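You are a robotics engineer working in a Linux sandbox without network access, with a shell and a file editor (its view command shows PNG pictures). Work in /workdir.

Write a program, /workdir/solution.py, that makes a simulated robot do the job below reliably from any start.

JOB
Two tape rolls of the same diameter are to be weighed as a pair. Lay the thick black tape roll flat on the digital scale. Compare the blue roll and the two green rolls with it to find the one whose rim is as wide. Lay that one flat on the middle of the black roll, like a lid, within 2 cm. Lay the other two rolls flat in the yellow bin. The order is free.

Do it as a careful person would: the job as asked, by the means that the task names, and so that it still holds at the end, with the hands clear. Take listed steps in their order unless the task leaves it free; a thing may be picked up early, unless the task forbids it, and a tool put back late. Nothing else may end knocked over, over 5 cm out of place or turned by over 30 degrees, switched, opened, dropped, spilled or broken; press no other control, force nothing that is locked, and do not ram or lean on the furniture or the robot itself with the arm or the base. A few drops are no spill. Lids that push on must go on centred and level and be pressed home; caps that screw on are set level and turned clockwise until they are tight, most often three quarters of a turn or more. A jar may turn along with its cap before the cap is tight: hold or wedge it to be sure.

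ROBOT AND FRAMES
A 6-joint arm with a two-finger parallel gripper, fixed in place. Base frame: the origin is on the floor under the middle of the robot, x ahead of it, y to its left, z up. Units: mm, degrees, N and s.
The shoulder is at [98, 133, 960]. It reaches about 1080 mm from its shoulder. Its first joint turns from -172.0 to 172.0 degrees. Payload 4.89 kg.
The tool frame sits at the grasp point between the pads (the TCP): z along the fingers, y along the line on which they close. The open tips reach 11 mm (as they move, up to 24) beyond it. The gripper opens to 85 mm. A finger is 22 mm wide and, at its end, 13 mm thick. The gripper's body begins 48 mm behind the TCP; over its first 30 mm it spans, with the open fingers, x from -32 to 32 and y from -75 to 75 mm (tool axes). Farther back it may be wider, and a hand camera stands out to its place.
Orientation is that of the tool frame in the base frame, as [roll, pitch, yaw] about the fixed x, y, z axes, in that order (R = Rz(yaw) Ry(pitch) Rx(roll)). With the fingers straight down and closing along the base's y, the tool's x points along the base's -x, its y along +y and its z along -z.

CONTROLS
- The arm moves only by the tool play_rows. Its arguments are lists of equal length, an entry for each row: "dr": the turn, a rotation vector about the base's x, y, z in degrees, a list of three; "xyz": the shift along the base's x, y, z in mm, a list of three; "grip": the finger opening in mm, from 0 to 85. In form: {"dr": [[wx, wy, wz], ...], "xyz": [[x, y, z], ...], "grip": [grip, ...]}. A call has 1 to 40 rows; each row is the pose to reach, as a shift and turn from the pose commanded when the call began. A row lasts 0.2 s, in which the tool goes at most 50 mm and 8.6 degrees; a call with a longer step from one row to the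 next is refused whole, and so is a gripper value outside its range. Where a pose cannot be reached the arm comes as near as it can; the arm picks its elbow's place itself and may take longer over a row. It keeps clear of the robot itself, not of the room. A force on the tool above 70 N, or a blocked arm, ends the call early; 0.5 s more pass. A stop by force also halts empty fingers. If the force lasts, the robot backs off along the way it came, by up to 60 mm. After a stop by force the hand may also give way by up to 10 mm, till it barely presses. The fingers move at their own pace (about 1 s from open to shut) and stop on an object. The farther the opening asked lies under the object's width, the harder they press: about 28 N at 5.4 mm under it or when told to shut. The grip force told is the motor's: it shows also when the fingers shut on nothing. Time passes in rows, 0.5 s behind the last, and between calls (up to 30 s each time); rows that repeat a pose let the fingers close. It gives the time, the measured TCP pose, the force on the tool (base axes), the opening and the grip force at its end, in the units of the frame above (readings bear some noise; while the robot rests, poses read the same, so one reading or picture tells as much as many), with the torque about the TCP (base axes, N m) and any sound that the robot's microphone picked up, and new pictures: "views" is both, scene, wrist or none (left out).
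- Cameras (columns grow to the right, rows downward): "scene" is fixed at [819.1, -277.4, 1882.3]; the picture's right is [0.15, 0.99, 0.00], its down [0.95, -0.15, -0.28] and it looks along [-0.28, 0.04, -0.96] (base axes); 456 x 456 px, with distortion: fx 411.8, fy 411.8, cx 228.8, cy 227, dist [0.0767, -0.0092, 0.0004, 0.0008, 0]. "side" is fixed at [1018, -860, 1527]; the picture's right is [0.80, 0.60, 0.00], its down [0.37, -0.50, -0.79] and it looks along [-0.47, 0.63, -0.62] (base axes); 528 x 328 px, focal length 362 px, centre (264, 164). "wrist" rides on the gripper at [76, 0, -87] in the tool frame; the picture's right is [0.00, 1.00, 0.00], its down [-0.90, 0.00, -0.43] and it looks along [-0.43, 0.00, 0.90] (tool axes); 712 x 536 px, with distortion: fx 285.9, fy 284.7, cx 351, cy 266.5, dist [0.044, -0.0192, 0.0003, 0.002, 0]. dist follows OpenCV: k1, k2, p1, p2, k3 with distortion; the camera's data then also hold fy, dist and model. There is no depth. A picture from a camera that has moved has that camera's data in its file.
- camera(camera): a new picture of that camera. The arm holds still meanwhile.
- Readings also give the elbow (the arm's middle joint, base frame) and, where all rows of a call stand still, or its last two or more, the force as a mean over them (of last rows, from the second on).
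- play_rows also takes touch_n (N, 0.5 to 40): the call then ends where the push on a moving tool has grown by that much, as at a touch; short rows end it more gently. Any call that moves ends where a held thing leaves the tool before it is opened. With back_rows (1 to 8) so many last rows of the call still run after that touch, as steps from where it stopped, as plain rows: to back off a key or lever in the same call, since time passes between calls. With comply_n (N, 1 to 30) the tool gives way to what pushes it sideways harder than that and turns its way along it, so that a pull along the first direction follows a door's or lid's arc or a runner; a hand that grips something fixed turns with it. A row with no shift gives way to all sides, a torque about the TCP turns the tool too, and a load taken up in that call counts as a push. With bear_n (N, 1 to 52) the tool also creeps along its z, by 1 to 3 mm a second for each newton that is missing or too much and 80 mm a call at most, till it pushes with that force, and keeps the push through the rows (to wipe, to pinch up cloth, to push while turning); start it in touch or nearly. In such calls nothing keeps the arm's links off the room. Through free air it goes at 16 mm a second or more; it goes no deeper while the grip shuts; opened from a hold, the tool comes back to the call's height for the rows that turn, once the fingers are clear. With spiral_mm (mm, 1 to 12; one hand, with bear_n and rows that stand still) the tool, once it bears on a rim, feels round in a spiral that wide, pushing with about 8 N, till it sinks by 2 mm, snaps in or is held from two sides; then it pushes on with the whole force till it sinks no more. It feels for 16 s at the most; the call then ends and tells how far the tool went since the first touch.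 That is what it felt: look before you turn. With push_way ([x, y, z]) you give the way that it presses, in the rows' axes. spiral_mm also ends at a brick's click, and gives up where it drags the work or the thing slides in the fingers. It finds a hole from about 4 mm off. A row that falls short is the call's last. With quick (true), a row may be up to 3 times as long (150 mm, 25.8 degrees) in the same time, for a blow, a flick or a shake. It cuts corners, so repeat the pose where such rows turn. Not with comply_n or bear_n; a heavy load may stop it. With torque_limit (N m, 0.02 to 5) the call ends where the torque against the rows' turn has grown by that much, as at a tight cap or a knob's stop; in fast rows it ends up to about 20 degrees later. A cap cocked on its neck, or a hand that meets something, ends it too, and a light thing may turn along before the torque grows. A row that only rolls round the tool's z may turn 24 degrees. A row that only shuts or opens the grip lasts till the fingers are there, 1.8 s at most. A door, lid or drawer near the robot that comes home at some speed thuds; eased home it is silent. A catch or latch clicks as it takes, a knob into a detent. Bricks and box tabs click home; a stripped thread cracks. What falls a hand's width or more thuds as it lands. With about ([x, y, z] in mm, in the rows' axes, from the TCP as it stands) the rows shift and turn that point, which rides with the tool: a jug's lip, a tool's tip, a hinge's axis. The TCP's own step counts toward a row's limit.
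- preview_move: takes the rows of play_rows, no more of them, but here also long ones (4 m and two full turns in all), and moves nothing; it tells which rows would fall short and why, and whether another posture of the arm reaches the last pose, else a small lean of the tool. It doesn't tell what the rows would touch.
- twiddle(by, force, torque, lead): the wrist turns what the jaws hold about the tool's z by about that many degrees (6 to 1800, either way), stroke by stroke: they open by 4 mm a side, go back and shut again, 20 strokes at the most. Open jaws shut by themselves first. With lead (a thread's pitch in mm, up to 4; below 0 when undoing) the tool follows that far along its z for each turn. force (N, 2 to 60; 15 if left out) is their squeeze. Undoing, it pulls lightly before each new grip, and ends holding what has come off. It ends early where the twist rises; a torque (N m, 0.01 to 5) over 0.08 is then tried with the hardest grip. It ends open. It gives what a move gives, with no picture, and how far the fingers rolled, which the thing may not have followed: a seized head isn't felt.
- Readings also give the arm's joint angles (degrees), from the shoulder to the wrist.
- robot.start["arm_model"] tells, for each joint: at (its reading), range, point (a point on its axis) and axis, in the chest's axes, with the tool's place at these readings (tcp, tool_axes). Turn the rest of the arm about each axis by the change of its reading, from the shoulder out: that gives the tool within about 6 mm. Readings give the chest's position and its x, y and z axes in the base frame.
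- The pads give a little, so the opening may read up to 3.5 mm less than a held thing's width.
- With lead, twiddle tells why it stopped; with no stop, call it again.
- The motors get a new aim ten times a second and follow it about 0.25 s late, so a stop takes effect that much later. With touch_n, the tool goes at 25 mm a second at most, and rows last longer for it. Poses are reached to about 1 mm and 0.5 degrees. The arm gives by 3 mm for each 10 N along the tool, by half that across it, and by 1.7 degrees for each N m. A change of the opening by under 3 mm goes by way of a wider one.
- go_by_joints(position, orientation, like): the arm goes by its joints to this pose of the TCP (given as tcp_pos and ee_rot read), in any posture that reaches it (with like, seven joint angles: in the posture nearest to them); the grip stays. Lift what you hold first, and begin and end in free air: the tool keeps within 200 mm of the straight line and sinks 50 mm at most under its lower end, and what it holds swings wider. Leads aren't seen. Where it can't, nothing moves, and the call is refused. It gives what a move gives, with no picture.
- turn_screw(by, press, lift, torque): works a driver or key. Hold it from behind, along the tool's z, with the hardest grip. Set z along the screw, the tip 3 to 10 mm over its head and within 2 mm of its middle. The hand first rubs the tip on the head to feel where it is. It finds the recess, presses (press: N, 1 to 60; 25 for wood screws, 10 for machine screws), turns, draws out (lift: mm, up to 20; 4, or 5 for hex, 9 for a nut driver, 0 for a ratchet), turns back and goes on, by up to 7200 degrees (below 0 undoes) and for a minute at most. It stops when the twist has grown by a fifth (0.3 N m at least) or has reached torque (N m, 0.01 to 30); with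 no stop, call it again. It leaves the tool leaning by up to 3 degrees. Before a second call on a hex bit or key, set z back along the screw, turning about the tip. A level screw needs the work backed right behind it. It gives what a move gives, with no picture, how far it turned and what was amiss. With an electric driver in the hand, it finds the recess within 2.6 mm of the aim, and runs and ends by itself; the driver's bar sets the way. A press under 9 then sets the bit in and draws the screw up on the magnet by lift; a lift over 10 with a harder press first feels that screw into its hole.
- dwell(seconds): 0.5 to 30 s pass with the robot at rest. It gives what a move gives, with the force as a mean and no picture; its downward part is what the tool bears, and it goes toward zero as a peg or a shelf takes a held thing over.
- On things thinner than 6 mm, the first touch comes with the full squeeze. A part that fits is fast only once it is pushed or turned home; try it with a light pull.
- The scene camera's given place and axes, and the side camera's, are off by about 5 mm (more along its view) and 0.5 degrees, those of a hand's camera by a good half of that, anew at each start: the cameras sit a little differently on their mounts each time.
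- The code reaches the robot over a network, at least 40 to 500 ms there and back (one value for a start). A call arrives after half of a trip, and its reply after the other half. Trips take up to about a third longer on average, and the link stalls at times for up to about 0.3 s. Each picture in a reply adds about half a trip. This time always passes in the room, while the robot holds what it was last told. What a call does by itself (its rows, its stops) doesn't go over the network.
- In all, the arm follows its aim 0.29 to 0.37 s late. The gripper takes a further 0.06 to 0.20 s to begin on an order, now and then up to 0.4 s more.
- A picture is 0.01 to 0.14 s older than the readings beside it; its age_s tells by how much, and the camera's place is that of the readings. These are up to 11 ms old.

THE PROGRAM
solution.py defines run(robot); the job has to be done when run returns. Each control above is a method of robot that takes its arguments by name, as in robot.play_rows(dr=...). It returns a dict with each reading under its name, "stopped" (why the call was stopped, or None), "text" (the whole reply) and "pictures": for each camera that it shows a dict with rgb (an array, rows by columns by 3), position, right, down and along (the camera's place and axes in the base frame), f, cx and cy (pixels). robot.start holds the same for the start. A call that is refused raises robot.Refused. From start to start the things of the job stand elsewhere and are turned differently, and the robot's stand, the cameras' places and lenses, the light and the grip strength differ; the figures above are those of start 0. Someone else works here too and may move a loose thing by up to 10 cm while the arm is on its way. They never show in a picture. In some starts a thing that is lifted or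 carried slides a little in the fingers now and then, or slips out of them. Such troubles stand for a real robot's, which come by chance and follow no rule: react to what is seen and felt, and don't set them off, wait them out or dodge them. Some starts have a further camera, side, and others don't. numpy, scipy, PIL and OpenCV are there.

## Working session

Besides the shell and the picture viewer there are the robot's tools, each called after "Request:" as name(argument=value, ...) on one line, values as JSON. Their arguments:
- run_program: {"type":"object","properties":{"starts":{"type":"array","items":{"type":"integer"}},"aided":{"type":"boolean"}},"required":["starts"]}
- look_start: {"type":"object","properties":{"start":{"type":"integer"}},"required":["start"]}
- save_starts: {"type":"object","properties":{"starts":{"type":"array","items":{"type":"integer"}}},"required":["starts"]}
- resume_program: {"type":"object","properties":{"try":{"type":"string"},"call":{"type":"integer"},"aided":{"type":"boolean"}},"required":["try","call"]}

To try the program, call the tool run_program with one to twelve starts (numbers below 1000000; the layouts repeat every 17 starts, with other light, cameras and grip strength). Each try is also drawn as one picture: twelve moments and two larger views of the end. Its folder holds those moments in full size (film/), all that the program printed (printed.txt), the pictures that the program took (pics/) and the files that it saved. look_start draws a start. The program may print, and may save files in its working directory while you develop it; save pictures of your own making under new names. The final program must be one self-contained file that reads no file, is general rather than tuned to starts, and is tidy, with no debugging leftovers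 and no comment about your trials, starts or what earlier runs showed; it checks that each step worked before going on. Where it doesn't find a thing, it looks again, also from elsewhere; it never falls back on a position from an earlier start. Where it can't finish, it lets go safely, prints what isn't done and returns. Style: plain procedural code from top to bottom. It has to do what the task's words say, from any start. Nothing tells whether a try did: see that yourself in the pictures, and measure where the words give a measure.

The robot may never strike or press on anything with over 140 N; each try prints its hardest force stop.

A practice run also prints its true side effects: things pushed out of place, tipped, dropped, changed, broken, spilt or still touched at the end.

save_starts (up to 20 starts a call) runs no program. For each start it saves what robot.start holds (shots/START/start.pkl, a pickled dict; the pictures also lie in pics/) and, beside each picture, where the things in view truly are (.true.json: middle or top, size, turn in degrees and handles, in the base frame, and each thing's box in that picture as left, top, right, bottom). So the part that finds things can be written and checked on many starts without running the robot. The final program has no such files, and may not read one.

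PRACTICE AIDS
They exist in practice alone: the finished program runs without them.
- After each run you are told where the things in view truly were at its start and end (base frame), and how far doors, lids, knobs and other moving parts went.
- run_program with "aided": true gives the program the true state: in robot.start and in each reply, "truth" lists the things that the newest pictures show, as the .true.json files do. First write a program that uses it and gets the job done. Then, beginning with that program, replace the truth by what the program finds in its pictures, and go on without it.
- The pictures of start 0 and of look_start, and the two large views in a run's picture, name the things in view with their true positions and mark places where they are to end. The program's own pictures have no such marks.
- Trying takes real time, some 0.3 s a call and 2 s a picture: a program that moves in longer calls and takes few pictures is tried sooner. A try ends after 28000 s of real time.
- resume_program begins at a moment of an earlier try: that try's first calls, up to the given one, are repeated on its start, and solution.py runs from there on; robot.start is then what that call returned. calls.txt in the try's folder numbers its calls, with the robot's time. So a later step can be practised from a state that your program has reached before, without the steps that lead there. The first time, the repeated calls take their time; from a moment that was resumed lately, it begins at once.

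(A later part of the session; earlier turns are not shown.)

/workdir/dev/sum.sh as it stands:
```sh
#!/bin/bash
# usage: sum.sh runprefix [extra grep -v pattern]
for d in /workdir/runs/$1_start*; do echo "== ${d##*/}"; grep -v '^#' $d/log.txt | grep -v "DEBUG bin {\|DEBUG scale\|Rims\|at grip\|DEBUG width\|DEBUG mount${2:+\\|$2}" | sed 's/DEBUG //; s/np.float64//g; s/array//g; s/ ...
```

Request:
run_program(starts=[104,105,107,109,110,111,112,114,115,116,117,118])

```text
start 104: the program ran to its end; ended at 285 s after 117 calls; force stops 0; side effects: none; picture: runs/008_start104/film.png
truly, at the start (base frame, mm): duct tape middle [481.0, -305.0, 874.0], turned 62.0 degrees; digital scale pan top [310.0, -409.0, 868.0], turned -135.0 degrees; masking tape middle [506.0, -73.0, 862.0], turned 153.0 degrees; insulating tape middle [587.0, -507.0, 859.0], turned 129.0 degrees; done bin top [467.0, -622.0, 854.0], turned 45.0 degrees; insulating tape middle [695.0, -170.0, 859.0], turned 33.0 degrees; pre-inked stamp middle [651.0, -325.0, 889.0], turned -135.0 degrees; date stamp middle [690.0, -420.0, 891.0], turned -135.0 degrees
truly, at the end (base frame, mm): duct tape middle [309.0, -409.0, 892.0], turned 62.0 degrees; digital scale pan top [310.0, -409.0, 868.0], turned -135.0 degrees; masking tape middle [309.0, -409.0, 928.0], turned 153.0 degrees; insulating tape middle [466.0, -661.0, 863.0], turned 135.0 degrees; done bin top [467.0, -622.0, 854.0], turned 45.0 degrees; insulating tape middle [466.0, -585.0, 863.0], turned -123.0 degrees; pre-inked stamp middle [651.0, -325.0, 889.0], turned -135.0 degrees; date stamp middle [690.0, -420.0, 891.0], turned -135.0 degrees
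truly, parts that move: printer lid turns from 0 (shut) to 88 (open) degrees: -0 at the start, -0 to -0 on the way, -0 at the end; digital scale tare button slides from 0 (shut) to 2 (open) mm: -0 at the start, -0 to -0 on the way, -0 at the end; PRINT key slides from 0 (shut) to 3 (open) mm: -0 at the start, -0 to -0 on the way, -0 at the end; printer's switch turns from 0 (shut) to 90 (open) degrees: 0 at the start, 0 to 0 on the way, 0 at the end; heater's switch turns from 0 (shut) to 90 (open) degrees: 0 at the start, 0 to 0 on the way, 0 at the end
Rims: black 115 mm, blue 112 mm, green 62 mm, green 62 mm
Done.

start 105: the program ran to its end; ended at 347 s after 137 calls; force stops 0; side effects: none; picture: runs/008_start105/film.png
truly, at the start (base frame, mm): duct tape middle [461.0, -294.0, 874.0], turned -167.0 degrees; digital scale pan top [381.0, -479.0, 868.0], turned -135.0 degrees; masking tape middle [745.0, -119.0, 862.0], turned -103.0 degrees; insulating tape middle [655.0, -560.0, 859.0], turned 175.0 degrees; done bin top [565.0, -688.0, 854.0], turned -131.0 degrees; insulating tape middle [745.0, -292.0, 859.0], turned 41.0 degrees
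truly, at the end (base frame, mm): duct tape middle [381.0, -478.0, 892.0], turned -164.0 degrees; digital scale pan top [381.0, -479.0, 868.0], turned -135.0 degrees; masking tape middle [381.0, -479.0, 928.0], turned -106.0 degrees; insulating tape middle [566.0, -729.0, 863.0], turned -122.0 degrees; done bin top [565.0, -688.0, 854.0], turned -131.0 degrees; insulating tape middle [560.0, -652.0, 863.0], turned -130.0 degrees
truly, parts that move: printer lid turns from 0 (shut) to 88 (open) degrees: -0 at the start, -0 to -0 on the way, -0 at the end; digital scale tare button slides from 0 (shut) to 2 (open) mm: -0 at the start, -0 to -0 on the way, -0 at the end; PRINT key slides from 0 (shut) to 3 (open) mm: -0 at the start, -0 to -0 on the way, -0 at the end; printer's switch turns from 0 (shut) to 90 (open) degrees: 0 at the start, 0 to 0 on the way, 0 at the end
Rims: black 115 mm, blue 111 mm, green 61 mm, green 61 mm
Setback: the blue roll slipped out of the fingers.
Done.

start 107: the program ran to its end; ended at 307 s after 123 calls; force stops 0; side effects: none; picture: runs/008_start107/film.png
truly, at the start (base frame, mm): duct tape middle [556.0, -261.0, 874.0], turned 35.0 degrees; digital scale pan top [416.0, -444.0, 868.0], turned -135.0 degrees; masking tape middle [702.0, -148.0, 862.0], turned 41.0 degrees; insulating tape middle [597.0, -417.0, 859.0], turned 52.0 degrees; done bin top [574.0, -681.0, 854.0], turned 31.0 degrees; insulating tape middle [878.0, -279.0, 859.0], turned -133.0 degrees
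truly, at the end (base frame, mm): duct tape middle [414.0, -444.0, 892.0], turned 36.0 degrees; digital scale pan top [416.0, -444.0, 868.0], turned -135.0 degrees; masking tape middle [413.0, -445.0, 928.0], turned 41.0 degrees; insulating tape middle [565.0, -719.0, 863.0], turned 63.0 degrees; done bin top [574.0, -681.0, 854.0], turned 31.0 degrees; insulating tape middle [586.0, -648.0, 863.0], turned -10.0 degrees
truly, parts that move: printer lid turns from 0 (shut) to 88 (open) degrees: -0 at the start, -0 to -0 on the way, -0 at the end; digital scale tare button slides from 0 (shut) to 2 (open) mm: -0 at the start, -0 to -0 on the way, -0 at the end; PRINT key slides from 0 (shut) to 3 (open) mm: -0 at the start, -0 to -0 on the way, -0 at the end; printer's switch turns from 0 (shut) to 90 (open) degrees: 0 at the start, 0 to 0 on the way, 0 at the end
Rims: black 113 mm, blue 110 mm, green 61 mm, green 61 mm
Done.

start 109: the program ran to its end; ended at 291 s after 117 calls; force stops 0; side effects: none; picture: runs/008_start109/film.png
truly, at the start (base frame, mm): duct tape middle [516.0, -205.0, 874.0], turned 43.0 degrees; digital scale pan top [381.0, -409.0, 868.0], turned -135.0 degrees; masking tape middle [667.0, -10.0, 862.0], turned 100.0 degrees; insulating tape middle [675.0, -198.0, 859.0], turned 77.0 degrees; done bin top [572.0, -599.0, 854.0], turned -142.0 degrees; insulating tape middle [866.0, -292.0, 859.0], turned 141.0 degrees; digital scale tare button middle [268.0, -374.0, 869.0], slid to -0.0 (shut 0.0, open 2.0); digital scale middle [368.0, -396.0, 859.0], turned -135.0 degrees
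truly, at the end (base frame, mm): duct tape middle [379.0, -409.0, 892.0], turned 44.0 degrees; digital scale pan top [381.0, -409.0, 868.0], turned -135.0 degrees; masking tape middle [379.0, -409.0, 928.0], turned 100.0 degrees; insulating tape middle [566.0, -638.0, 863.0], turned -156.0 degrees; done bin top [572.0, -599.0, 854.0], turned -142.0 degrees; insulating tape middle [577.0, -563.0, 863.0], turned -82.0 degrees; digital scale tare button middle [268.0, -374.0, 869.0], slid to -0.0 (shut 0.0, open 2.0); digital scale middle [368.0, -396.0, 859.0], turned -135.0 degrees
truly, parts that move: digital scale tare button slides from 0 (shut) to 2 (open) mm: -0 at the start, -0 to -0 on the way, -0 at the end; PRINT key slides from 0 (shut) to 3 (open) mm: -0 at the start, -0 to -0 on the way, -0 at the end; printer's switch turns from 0 (shut) to 90 (open) degrees: 0 at the start, 0 to 0 on the way, 0 at the end; printer lid turns from 0 (shut) to 88 (open) degrees: -0 at the start, -0 to -0 on the way, -0 at the end; heater's switch turns from 0 (shut) to 90 (open) degrees: 0 at the start, 0 to 0 on the way, 0 at the end; press ram slides from 0 (shut) to 30 (open) mm: -0 at the start, -0 to -0 on the way, -0 at the end
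Rims: black 114 mm, blue 111 mm, green 62 mm, green 61 mm
Done.

start 110: the program ran to its end; ended at 307 s after 130 calls; force stops 0; side effects: none; picture: runs/008_start110/film.png
truly, at the start (base frame, mm): duct tape middle [427.0, -195.0, 874.0], turned -53.0 degrees; digital scale pan top [345.0, -373.0, 868.0], turned -135.0 degrees; masking tape middle [640.0, -33.0, 862.0], turned -74.0 degrees; insulating tape middle [625.0, -417.0, 859.0], turned 58.0 degrees; done bin top [474.0, -573.0, 854.0], turned 55.0 degrees; insulating tape middle [742.0, -127.0, 859.0], turned 65.0 degrees; digital scale middle [332.0, -361.0, 859.0], turned -135.0 degrees; digital scale tare button middle [233.0, -339.0, 869.0], slid to -0.0 (shut 0.0, open 2.0); finished parts bin middle [474.0, -573.0, 905.0], turned 55.0 degrees
truly, at the end (base frame, mm): duct tape middle [343.0, -374.0, 892.0], turned -54.0 degrees; digital scale pan top [345.0, -373.0, 868.0], turned -135.0 degrees; masking tape middle [342.0, -374.0, 928.0], turned -89.0 degrees; insulating tape middle [436.0, -581.0, 863.0], turned -158.0 degrees; done bin top [474.0, -573.0, 854.0], turned 55.0 degrees; insulating tape middle [508.0, -567.0, 863.0], turned -111.0 degrees; digital scale middle [332.0, -361.0, 859.0], turned -135.0 degrees; digital scale tare button middle [233.0, -339.0, 869.0], slid to -0.0 (shut 0.0, open 2.0); finished parts bin middle [474.0, -573.0, 905.0], turned 55.0 degrees
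truly, parts that move: digital scale tare button slides from 0 (shut) to 2 (open) mm: -0 at the start, -0 to -0 on the way, -0 at the end; PRINT key slides from 0 (shut) to 3 (open) mm: -0 at the start, -0 to -0 on the way, -0 at the end; printer's switch turns from 0 (shut) to 90 (open) degrees: 0 at the start, 0 to 0 on the way, 0 at the end; printer lid turns from 0 (shut) to 88 (open) degrees: -0 at the start, -0 to -0 on the way, -0 at the end
Rims: black 114 mm, blue 111 mm, green 61 mm, green 61 mm
Setback: the black roll is no longer where it was.
Done.

start 111: the program ran to its end; ended at 283 s after 117 calls; force stops 0; side effects: none; picture: runs/008_start111/film.png
truly, at the start (base frame, mm): duct tape middle [520.0, -173.0, 874.0], turned 55.0 degrees; digital scale pan top [345.0, -373.0, 868.0], turned -135.0 degrees; masking tape middle [740.0, -28.0, 862.0], turned 94.0 degrees; insulating tape middle [613.0, -467.0, 859.0], turned 54.0 degrees; done bin top [514.0, -606.0, 854.0], turned -124.0 degrees; insulating tape middle [796.0, -428.0, 859.0], turned -118.0 degrees
truly, at the end (base frame, mm): duct tape middle [345.0, -373.0, 892.0], turned 55.0 degrees; digital scale pan top [345.0, -373.0, 868.0], turned -135.0 degrees; masking tape middle [344.0, -375.0, 928.0], turned 93.0 degrees; insulating tape middle [476.0, -613.0, 863.0], turned 70.0 degrees; done bin top [514.0, -606.0, 854.0], turned -124.0 degrees; insulating tape middle [549.0, -596.0, 863.0], turned 109.0 degrees
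truly, parts that move: printer lid turns from 0 (shut) to 88 (open) degrees: -0 at the start, -0 to -0 on the way, -0 at the end; PRINT key slides from 0 (shut) to 3 (open) mm: -0 at the start, -0 to -0 on the way, -0 at the end; heater's switch turns from 0 (shut) to 90 (open) degrees: 0 at the start, 0 to 0 on the way, 0 at the end; digital scale tare button slides from 0 (shut) to 2 (open) mm: -0 at the start, -0 to -0 on the way, -0 at the end; printer's switch turns from 0 (shut) to 90 (open) degrees: 0 at the start, 0 to 0 on the way, 0 at the end
Rims: black 114 mm, blue 111 mm, green 62 mm, green 62 mm
Done.

start 112: the program ran to its end; ended at 329 s after 119 calls; force stops 0; side effects: none; picture: runs/008_start112/film.png
truly, at the start (base frame, mm): duct tape middle [578.0, -217.0, 874.0], turned 34.0 degrees; digital scale pan top [380.0, -338.0, 868.0], turned -135.0 degrees; masking tape middle [725.0, 25.0, 862.0], turned -110.0 degrees; insulating tape middle [676.0, -419.0, 859.0], turned -173.0 degrees; done bin top [537.0, -552.0, 854.0], turned 45.0 degrees; insulating tape middle [874.0, -191.0, 859.0], turned -151.0 degrees; digital scale tare button middle [268.0, -303.0, 869.0], slid to -0.0 (shut 0.0, open 2.0); digital scale middle [368.0, -325.0, 859.0], turned -135.0 degrees
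truly, at the end (base frame, mm): duct tape middle [380.0, -338.0, 892.0], turned 33.0 degrees; digital scale pan top [380.0, -338.0, 868.0], turned -135.0 degrees; masking tape middle [380.0, -340.0, 928.0], turned -108.0 degrees; insulating tape middle [533.0, -589.0, 863.0], turned 162.0 degrees; done bin top [537.0, -552.0, 854.0], turned 45.0 degrees; insulating tape middle [539.0, -515.0, 863.0], turned 5.0 degrees; digital scale tare button middle [268.0, -303.0, 869.0], slid to -0.0 (shut 0.0, open 2.0); digital scale middle [368.0, -325.0, 859.0], turned -135.0 degrees
truly, parts that move: digital scale tare button slides from 0 (shut) to 2 (open) mm: -0 at the start, -0 to -0 on the way, -0 at the end; printer lid turns from 0 (shut) to 88 (open) degrees: -0 at the start, -0 to -0 on the way, -0 at the end; heater's switch turns from 0 (shut) to 90 (open) degrees: 0 at the start, 0 to 0 on the way, 0 at the end; PRINT key slides from 0 (shut) to 3 (open) mm: -0 at the start, -0 to -0 on the way, -0 at the end; printer's switch turns from 0 (shut) to 90 (open) degrees: 0 at the start, 0 to 0 on the way, 0 at the end
Rims: black 114 mm, blue 112 mm, green 62 mm, green 62 mm
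Done.

start 114: the program ran to its end; ended at 311 s after 118 calls; force stops 0; side effects: none; picture: runs/008_start114/film.png
truly, at the start (base frame, mm): duct tape middle [515.0, -177.0, 874.0], turned 47.0 degrees; digital scale pan top [380.0, -409.0, 868.0], turned -135.0 degrees; masking tape middle [787.0, -30.0, 862.0], turned -45.0 degrees; insulating tape middle [582.0, -288.0, 859.0], turned -77.0 degrees; done bin top [543.0, -652.0, 854.0], turned 51.0 degrees; insulating tape middle [698.0, -165.0, 859.0], turned -180.0 degrees
truly, at the end (base frame, mm): duct tape middle [379.0, -409.0, 892.0], turned 46.0 degrees; digital scale pan top [380.0, -409.0, 868.0], turned -135.0 degrees; masking tape middle [378.0, -408.0, 928.0], turned -46.0 degrees; insulating tape middle [578.0, -647.0, 863.0], turned 113.0 degrees; done bin top [543.0, -652.0, 854.0], turned 51.0 degrees; insulating tape middle [505.0, -655.0, 863.0], turned -159.0 degrees
truly, parts that move: digital scale tare button slides from 0 (shut) to 2 (open) mm: -0 at the start, -0 to -0 on the way, -0 at the end; PRINT key slides from 0 (shut) to 3 (open) mm: -0 at the start, -0 to -0 on the way, -0 at the end; printer's switch turns from 0 (shut) to 90 (open) degrees: 0 at the start, 0 to 0 on the way, 0 at the end; printer lid turns from 0 (shut) to 88 (open) degrees: -0 at the start, -0 to -0 on the way, -0 at the end
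Rims: black 113 mm, blue 110 mm, green 61 mm, green 61 mm
Done.

start 115: the program ran to its end; ended at 288 s after 118 calls; force stops 0; side effects: none; picture: runs/008_start115/film.png
truly, at the start (base frame, mm): duct tape middle [567.0, -194.0, 874.0], turned 69.0 degrees; digital scale pan top [451.0, -409.0, 868.0], turned -135.0 degrees; masking tape middle [764.0, -31.0, 862.0], turned -127.0 degrees; insulating tape middle [733.0, -211.0, 859.0], turned 142.0 degrees; done bin top [594.0, -623.0, 854.0], turned 40.0 degrees; insulating tape middle [868.0, -100.0, 859.0], turned 144.0 degrees; digital scale tare button middle [339.0, -374.0, 869.0], slid to -0.0 (shut 0.0, open 2.0); digital scale middle [439.0, -396.0, 859.0], turned -135.0 degrees; finished parts bin middle [594.0, -623.0, 905.0], turned 40.0 degrees
truly, at the end (base frame, mm): duct tape middle [450.0, -408.0, 892.0], turned 71.0 degrees; digital scale pan top [451.0, -409.0, 868.0], turned -135.0 degrees; masking tape middle [449.0, -409.0, 928.0], turned -127.0 degrees; insulating tape middle [630.0, -630.0, 863.0], turned -68.0 degrees; done bin top [594.0, -623.0, 854.0], turned 40.0 degrees; insulating tape middle [556.0, -620.0, 863.0], turned -35.0 degrees; digital scale tare button middle [339.0, -374.0, 869.0], slid to -0.0 (shut 0.0, open 2.0); digital scale middle [439.0, -396.0, 859.0], turned -135.0 degrees; finished parts bin middle [594.0, -623.0, 905.0], turned 40.0 degrees
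truly, parts that move: digital scale tare button slides from 0 (shut) to 2 (open) mm: -0 at the start, -0 to -0 on the way, -0 at the end; PRINT key slides from 0 (shut) to 3 (open) mm: -0 at the start, -0 to -0 on the way, -0 at the end; printer's switch turns from 0 (shut) to 90 (open) degrees: 0 at the start, 0 to 0 on the way, 0 at the end; printer lid turns from 0 (shut) to 88 (open) degrees: -0 at the start, -0 to -0 on the way, -0 at the end
Rims: black 115 mm, blue 112 mm, green 62 mm, green 62 mm
Done.

start 116: the program ran to its end; ended at 376 s after 163 calls; force stops 0; side effects: none; picture: runs/008_start116/film.png
truly, at the start (base frame, mm): duct tape middle [499.0, -259.0, 874.0], turned -113.0 degrees; digital scale pan top [381.0, -409.0, 868.0], turned -135.0 degrees; masking tape middle [777.0, 26.0, 862.0], turned -37.0 degrees; insulating tape middle [601.0, -369.0, 859.0], turned 15.0 degrees; done bin top [538.0, -671.0, 854.0], turned 44.0 degrees; insulating tape middle [861.0, -263.0, 859.0], turned -89.0 degrees; pre-inked stamp middle [721.0, -325.0, 889.0], turned -135.0 degrees; digital scale middle [368.0, -396.0, 859.0], turned -135.0 degrees; digital scale tare button middle [268.0, -374.0, 869.0], slid to -0.0 (shut 0.0, open 2.0); date stamp middle [760.0, -420.0, 891.0], turned -135.0 degrees
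truly, at the end (base frame, mm): duct tape middle [381.0, -408.0, 892.0], turned -113.0 degrees; digital scale pan top [381.0, -409.0, 868.0], turned -135.0 degrees; masking tape middle [381.0, -410.0, 928.0], turned -35.0 degrees; insulating tape middle [500.0, -672.0, 863.0], turned -178.0 degrees; done bin top [538.0, -671.0, 854.0], turned 44.0 degrees; insulating tape middle [576.0, -669.0, 863.0], turned 59.0 degrees; pre-inked stamp middle [721.0, -325.0, 889.0], turned -135.0 degrees; digital scale middle [368.0, -396.0, 859.0], turned -135.0 degrees; digital scale tare button middle [268.0, -374.0, 869.0], slid to -0.0 (shut 0.0, open 2.0); date stamp middle [760.0, -420.0, 891.0], turned -135.0 degrees
truly, parts that move: digital scale tare button slides from 0 (shut) to 2 (open) mm: -0 at the start, -0 to -0 on the way, -0 at the end; printer lid turns from 0 (shut) to 88 (open) degrees: -0 at the start, -0 to -0 on the way, -0 at the end; heater's switch turns from 0 (shut) to 90 (open) degrees: 0 at the start, 0 to 0 on the way, 0 at the end; PRINT key slides from 0 (shut) to 3 (open) mm: -0 at the start, -0 to -0 on the way, -0 at the end; printer's switch turns from 0 (shut) to 90 (open) degrees: 0 at the start, 0 to 0 on the way, 0 at the end
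Rims: black 115 mm, blue 111 mm, green 62 mm, green 62 mm
Setback: the green roll slipped out of the fingers.
Setback: the green roll slipped out of the fingers.
Setback: the green roll slipped out of the fingers.
Done.

start 117: the program ran to its end; ended at 327 s after 120 calls; force stops 0; side effects: none; picture: runs/008_start117/film.png
truly, at the start (base frame, mm): duct tape middle [521.0, -327.0, 874.0], turned -2.0 degrees; digital scale pan top [345.0, -444.0, 868.0], turned -135.0 degrees; masking tape middle [659.0, -220.0, 862.0], turned -77.0 degrees; insulating tape middle [612.0, -484.0, 859.0], turned 146.0 degrees; done bin top [484.0, -594.0, 854.0], turned -47.0 degrees; insulating tape middle [759.0, -300.0, 859.0], turned 137.0 degrees
truly, at the end (base frame, mm): duct tape middle [345.0, -443.0, 892.0], turned 0.0 degrees; digital scale pan top [345.0, -444.0, 868.0], turned -135.0 degrees; masking tape middle [344.0, -442.0, 928.0], turned -67.0 degrees; insulating tape middle [449.0, -588.0, 863.0], turned 52.0 degrees; done bin top [484.0, -594.0, 854.0], turned -47.0 degrees; insulating tape middle [523.0, -596.0, 863.0], turned -70.0 degrees
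truly, parts that move: printer lid turns from 0 (shut) to 88 (open) degrees: -0 at the start, -0 to -0 on the way, -0 at the end; PRINT key slides from 0 (shut) to 3 (open) mm: -0 at the start, -0 to -0 on the way, -0 at the end; digital scale tare button slides from 0 (shut) to 2 (open) mm: -0 at the start, -0 to -0 on the way, -0 at the end; printer's switch turns from 0 (shut) to 90 (open) degrees: 0 at the start, 0 to 0 on the way, 0 at the end; heater's switch turns from 0 (shut) to 90 (open) degrees: 0 at the start, 0 to 0 on the way, 0 at the end
Rims: black 115 mm, blue 112 mm, green 62 mm, green 62 mm
Done.

start 118: the program ran to its end; ended at 328 s after 118 calls; force stops 0; side effects: none; picture: runs/008_start118/film.png
truly, at the start (base frame, mm): duct tape middle [631.0, -304.0, 874.0], turned 55.0 degrees; digital scale pan top [416.0, -444.0, 868.0], turned -135.0 degrees; masking tape middle [681.0, -112.0, 862.0], turned 106.0 degrees; insulating tape middle [684.0, -528.0, 859.0], turned 65.0 degrees; done bin top [573.0, -658.0, 854.0], turned 45.0 degrees; insulating tape middle [819.0, -218.0, 859.0], turned 41.0 degrees; digital scale middle [403.0, -431.0, 859.0], turned -135.0 degrees; pre-inked stamp middle [757.0, -361.0, 889.0], turned -135.0 degrees; digital scale tare button middle [303.0, -409.0, 869.0], slid to -0.0 (shut 0.0, open 2.0); date stamp middle [795.0, -456.0, 891.0], turned -135.0 degrees
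truly, at the end (base frame, mm): duct tape middle [414.0, -444.0, 892.0], turned 55.0 degrees; digital scale pan top [416.0, -444.0, 868.0], turned -135.0 degrees; masking tape middle [412.0, -445.0, 928.0], turned 106.0 degrees; insulating tape middle [607.0, -654.0, 863.0], turned -150.0 degrees; done bin top [573.0, -658.0, 854.0], turned 45.0 degrees; insulating tape middle [532.0, -656.0, 863.0], turned -124.0 degrees; digital scale middle [403.0, -431.0, 859.0], turned -135.0 degrees; pre-inked stamp middle [757.0, -361.0, 889.0], turned -135.0 degrees; digital scale tare button middle [303.0, -409.0, 869.0], slid to -0.0 (shut 0.0, open 2.0); date stamp middle [795.0, -456.0, 891.0], turned -135.0 degrees
truly, parts that move: digital scale tare button slides from 0 (shut) to 2 (open) mm: -0 at the start, -0 to -0 on the way, -0 at the end; printer lid turns from 0 (shut) to 88 (open) degrees: -0 at the start, -0 to -0 on the way, -0 at the end; PRINT key slides from 0 (shut) to 3 (open) mm: -0 at the start, -0 to -0 on the way, -0 at the end; printer's switch turns from 0 (shut) to 90 (open) degrees: 0 at the start, 0 to 0 on the way, 0 at the end; heater's switch turns from 0 (shut) to 90 (open) degrees: 0 at the start, 0 to 0 on the way, 0 at the end
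Rims: black 114 mm, blue 111 mm, green 61 mm, green 61 mm
Done.
```

```bash
cd /workdir && for d in runs/008_start*; do echo "${d##*start}: $(grep -h 'DEBUG grip' $d/log.txt | awk '{printf "%s(%s,%s) ", $3,$6,$NF}') | bin $(grep -h 'DEBUG bin \[' $d/log.txt | awk '{printf "%s ", $(NF-2)}') | $(grep -h 'DEBUG real' $d/log.txt)"; done; dev/sum.sh 008 "hover\|goal\|grip\|bin \[\|real\|in hand\|confirm\|down" | grep -A1 "105\|116\|110" | cut -c1-1200
```

```text
104: black(0,40.0) blue(0,18.7) green(14,20.3) green(14,16.6)  | bin 11.4 11.5 11.7 13.3  | DEBUG real 462 cpu 47
105: black(0,77.3) blue(0,15.4) blue(0,15.5) green(14,14.7) green(14,14.4)  | bin 11.4 11.7 11.0 13.0  | DEBUG real 552 cpu 50
107: black(0,52.0) blue(0,14.2) green(14,15.4) green(14,6.8) green(14,6.8)  | bin 11.4 11.6 11.2 13.4  | DEBUG real 476 cpu 47
109: black(0,42.0) blue(0,18.1) green(14,18.5) green(14,19.4)  | bin 11.0 12.1 10.2 12.1  | DEBUG real 473 cpu 47
110: black(0,82.7) black(0,84.4) blue(0,14.8) green(14,15.8) green(14,11.3)  | bin 11.5 11.5 9.5 10.9  | DEBUG real 498 cpu 51
111: black(0,97.4) blue(0,20.4) green(14,17.6) green(8,16.0)  | bin 11.3 11.8 11.9 12.6  | DEBUG real 459 cpu 46
112: black(0,45.3) blue(0,18.4) green(11,16.1) green(14,21.4)  | bin 11.2 11.5 10.6 12.6  | DEBUG real 506 cpu 48
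114: black(0,62.5) blue(0,11.0) green(14,10.3) green(14,12.0)  | bin 11.3 12.1 10.8 12.5  | DEBUG real 481 cpu 49
115: black(0,45.7) blue(0,18.1) green(14,18.6) green(14,17.5)  | bin 11.4 12.4 9.5 12.8  | DEBUG real 464 cpu 46
116: black(0,80.8) blue(0,16.3) green(14,21.2) green(14,24.4) green(14,22.8) green(14,28.5) green(14,24.3)  | bin 11.2 11.1 10.3 12.0 12.0  | DEBUG real 570 cpu 55
117: black(0,45.4) blue(0,20.1) green(17,14.8) green(14,19.2)  | bin 9.8 10.2 9.2 11.1  | DEBUG real 517 cpu 47
118: black(0,41.4) blue(0,16.0) green(14,17.1) green(14,17.3)  | bin 11.2 11.3 9.4 12.1  | DEBUG real 512 cpu 48
== 008_start105
located black 461.8 -294.5 897.7 tilt 0.4 cover 1.00|located blue 745.4 -119.9 874.2 tilt 0.3 cover 1.00|Setback: the blue roll slipped out of the fingers.|located blue 697.4 -163.8 874.6 tilt 0.3 cover 1.00|located blue 697.6 -163.8 874.2 tilt 0.3 cover 1.00|located green 746.3 -293. 868.2 tilt 0.1 cover 1.00|located green 656.2 -560.5 868. tilt 0.4 cover 1.00|Done.|
--
== 008_start110
located black 426.7 -196.1 896.7 tilt 0.2 cover 1.00|Setback: the black roll is no longer where it was.|located black 469.1 -248.7 897.1 tilt 0.1 cover 1.00|located blue 639.5 -34.1 874.3 tilt 0.2 cover 1.00|located green 741.8 -127.3 868.5 tilt 0.3 cover 1.00|located green 625. -418. 867.8 tilt 0.2 cover 1.00|Done.|
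--
== 008_start116
located black 499.8 -258.3 900.1 tilt 0.8 cover 1.00|located blue 777.8 27. 876.8 tilt 1.0 cover 1.00|located green 861.1 -262.7 871.3 tilt 1.6 cover 1.00|Setback: the green roll slipped out of the fingers.|located green 865.1 -261.2 872.1 tilt 1.1 cover 1.00|Setback: the green roll slipped out of the fingers.|located green 862.1 -257.9 871.6 tilt 2.0 cover 1.00|located green 601.8 -368.1 872. tilt 1.8 cover 1.00|Setback: the green roll slipped out of the fingers.|located green 602.2 -481.1 871.6 tilt 0.7 cover 1.00|located green 601.7 -481.4 871.2 tilt 1.4 cover 1.00|Done.|
```

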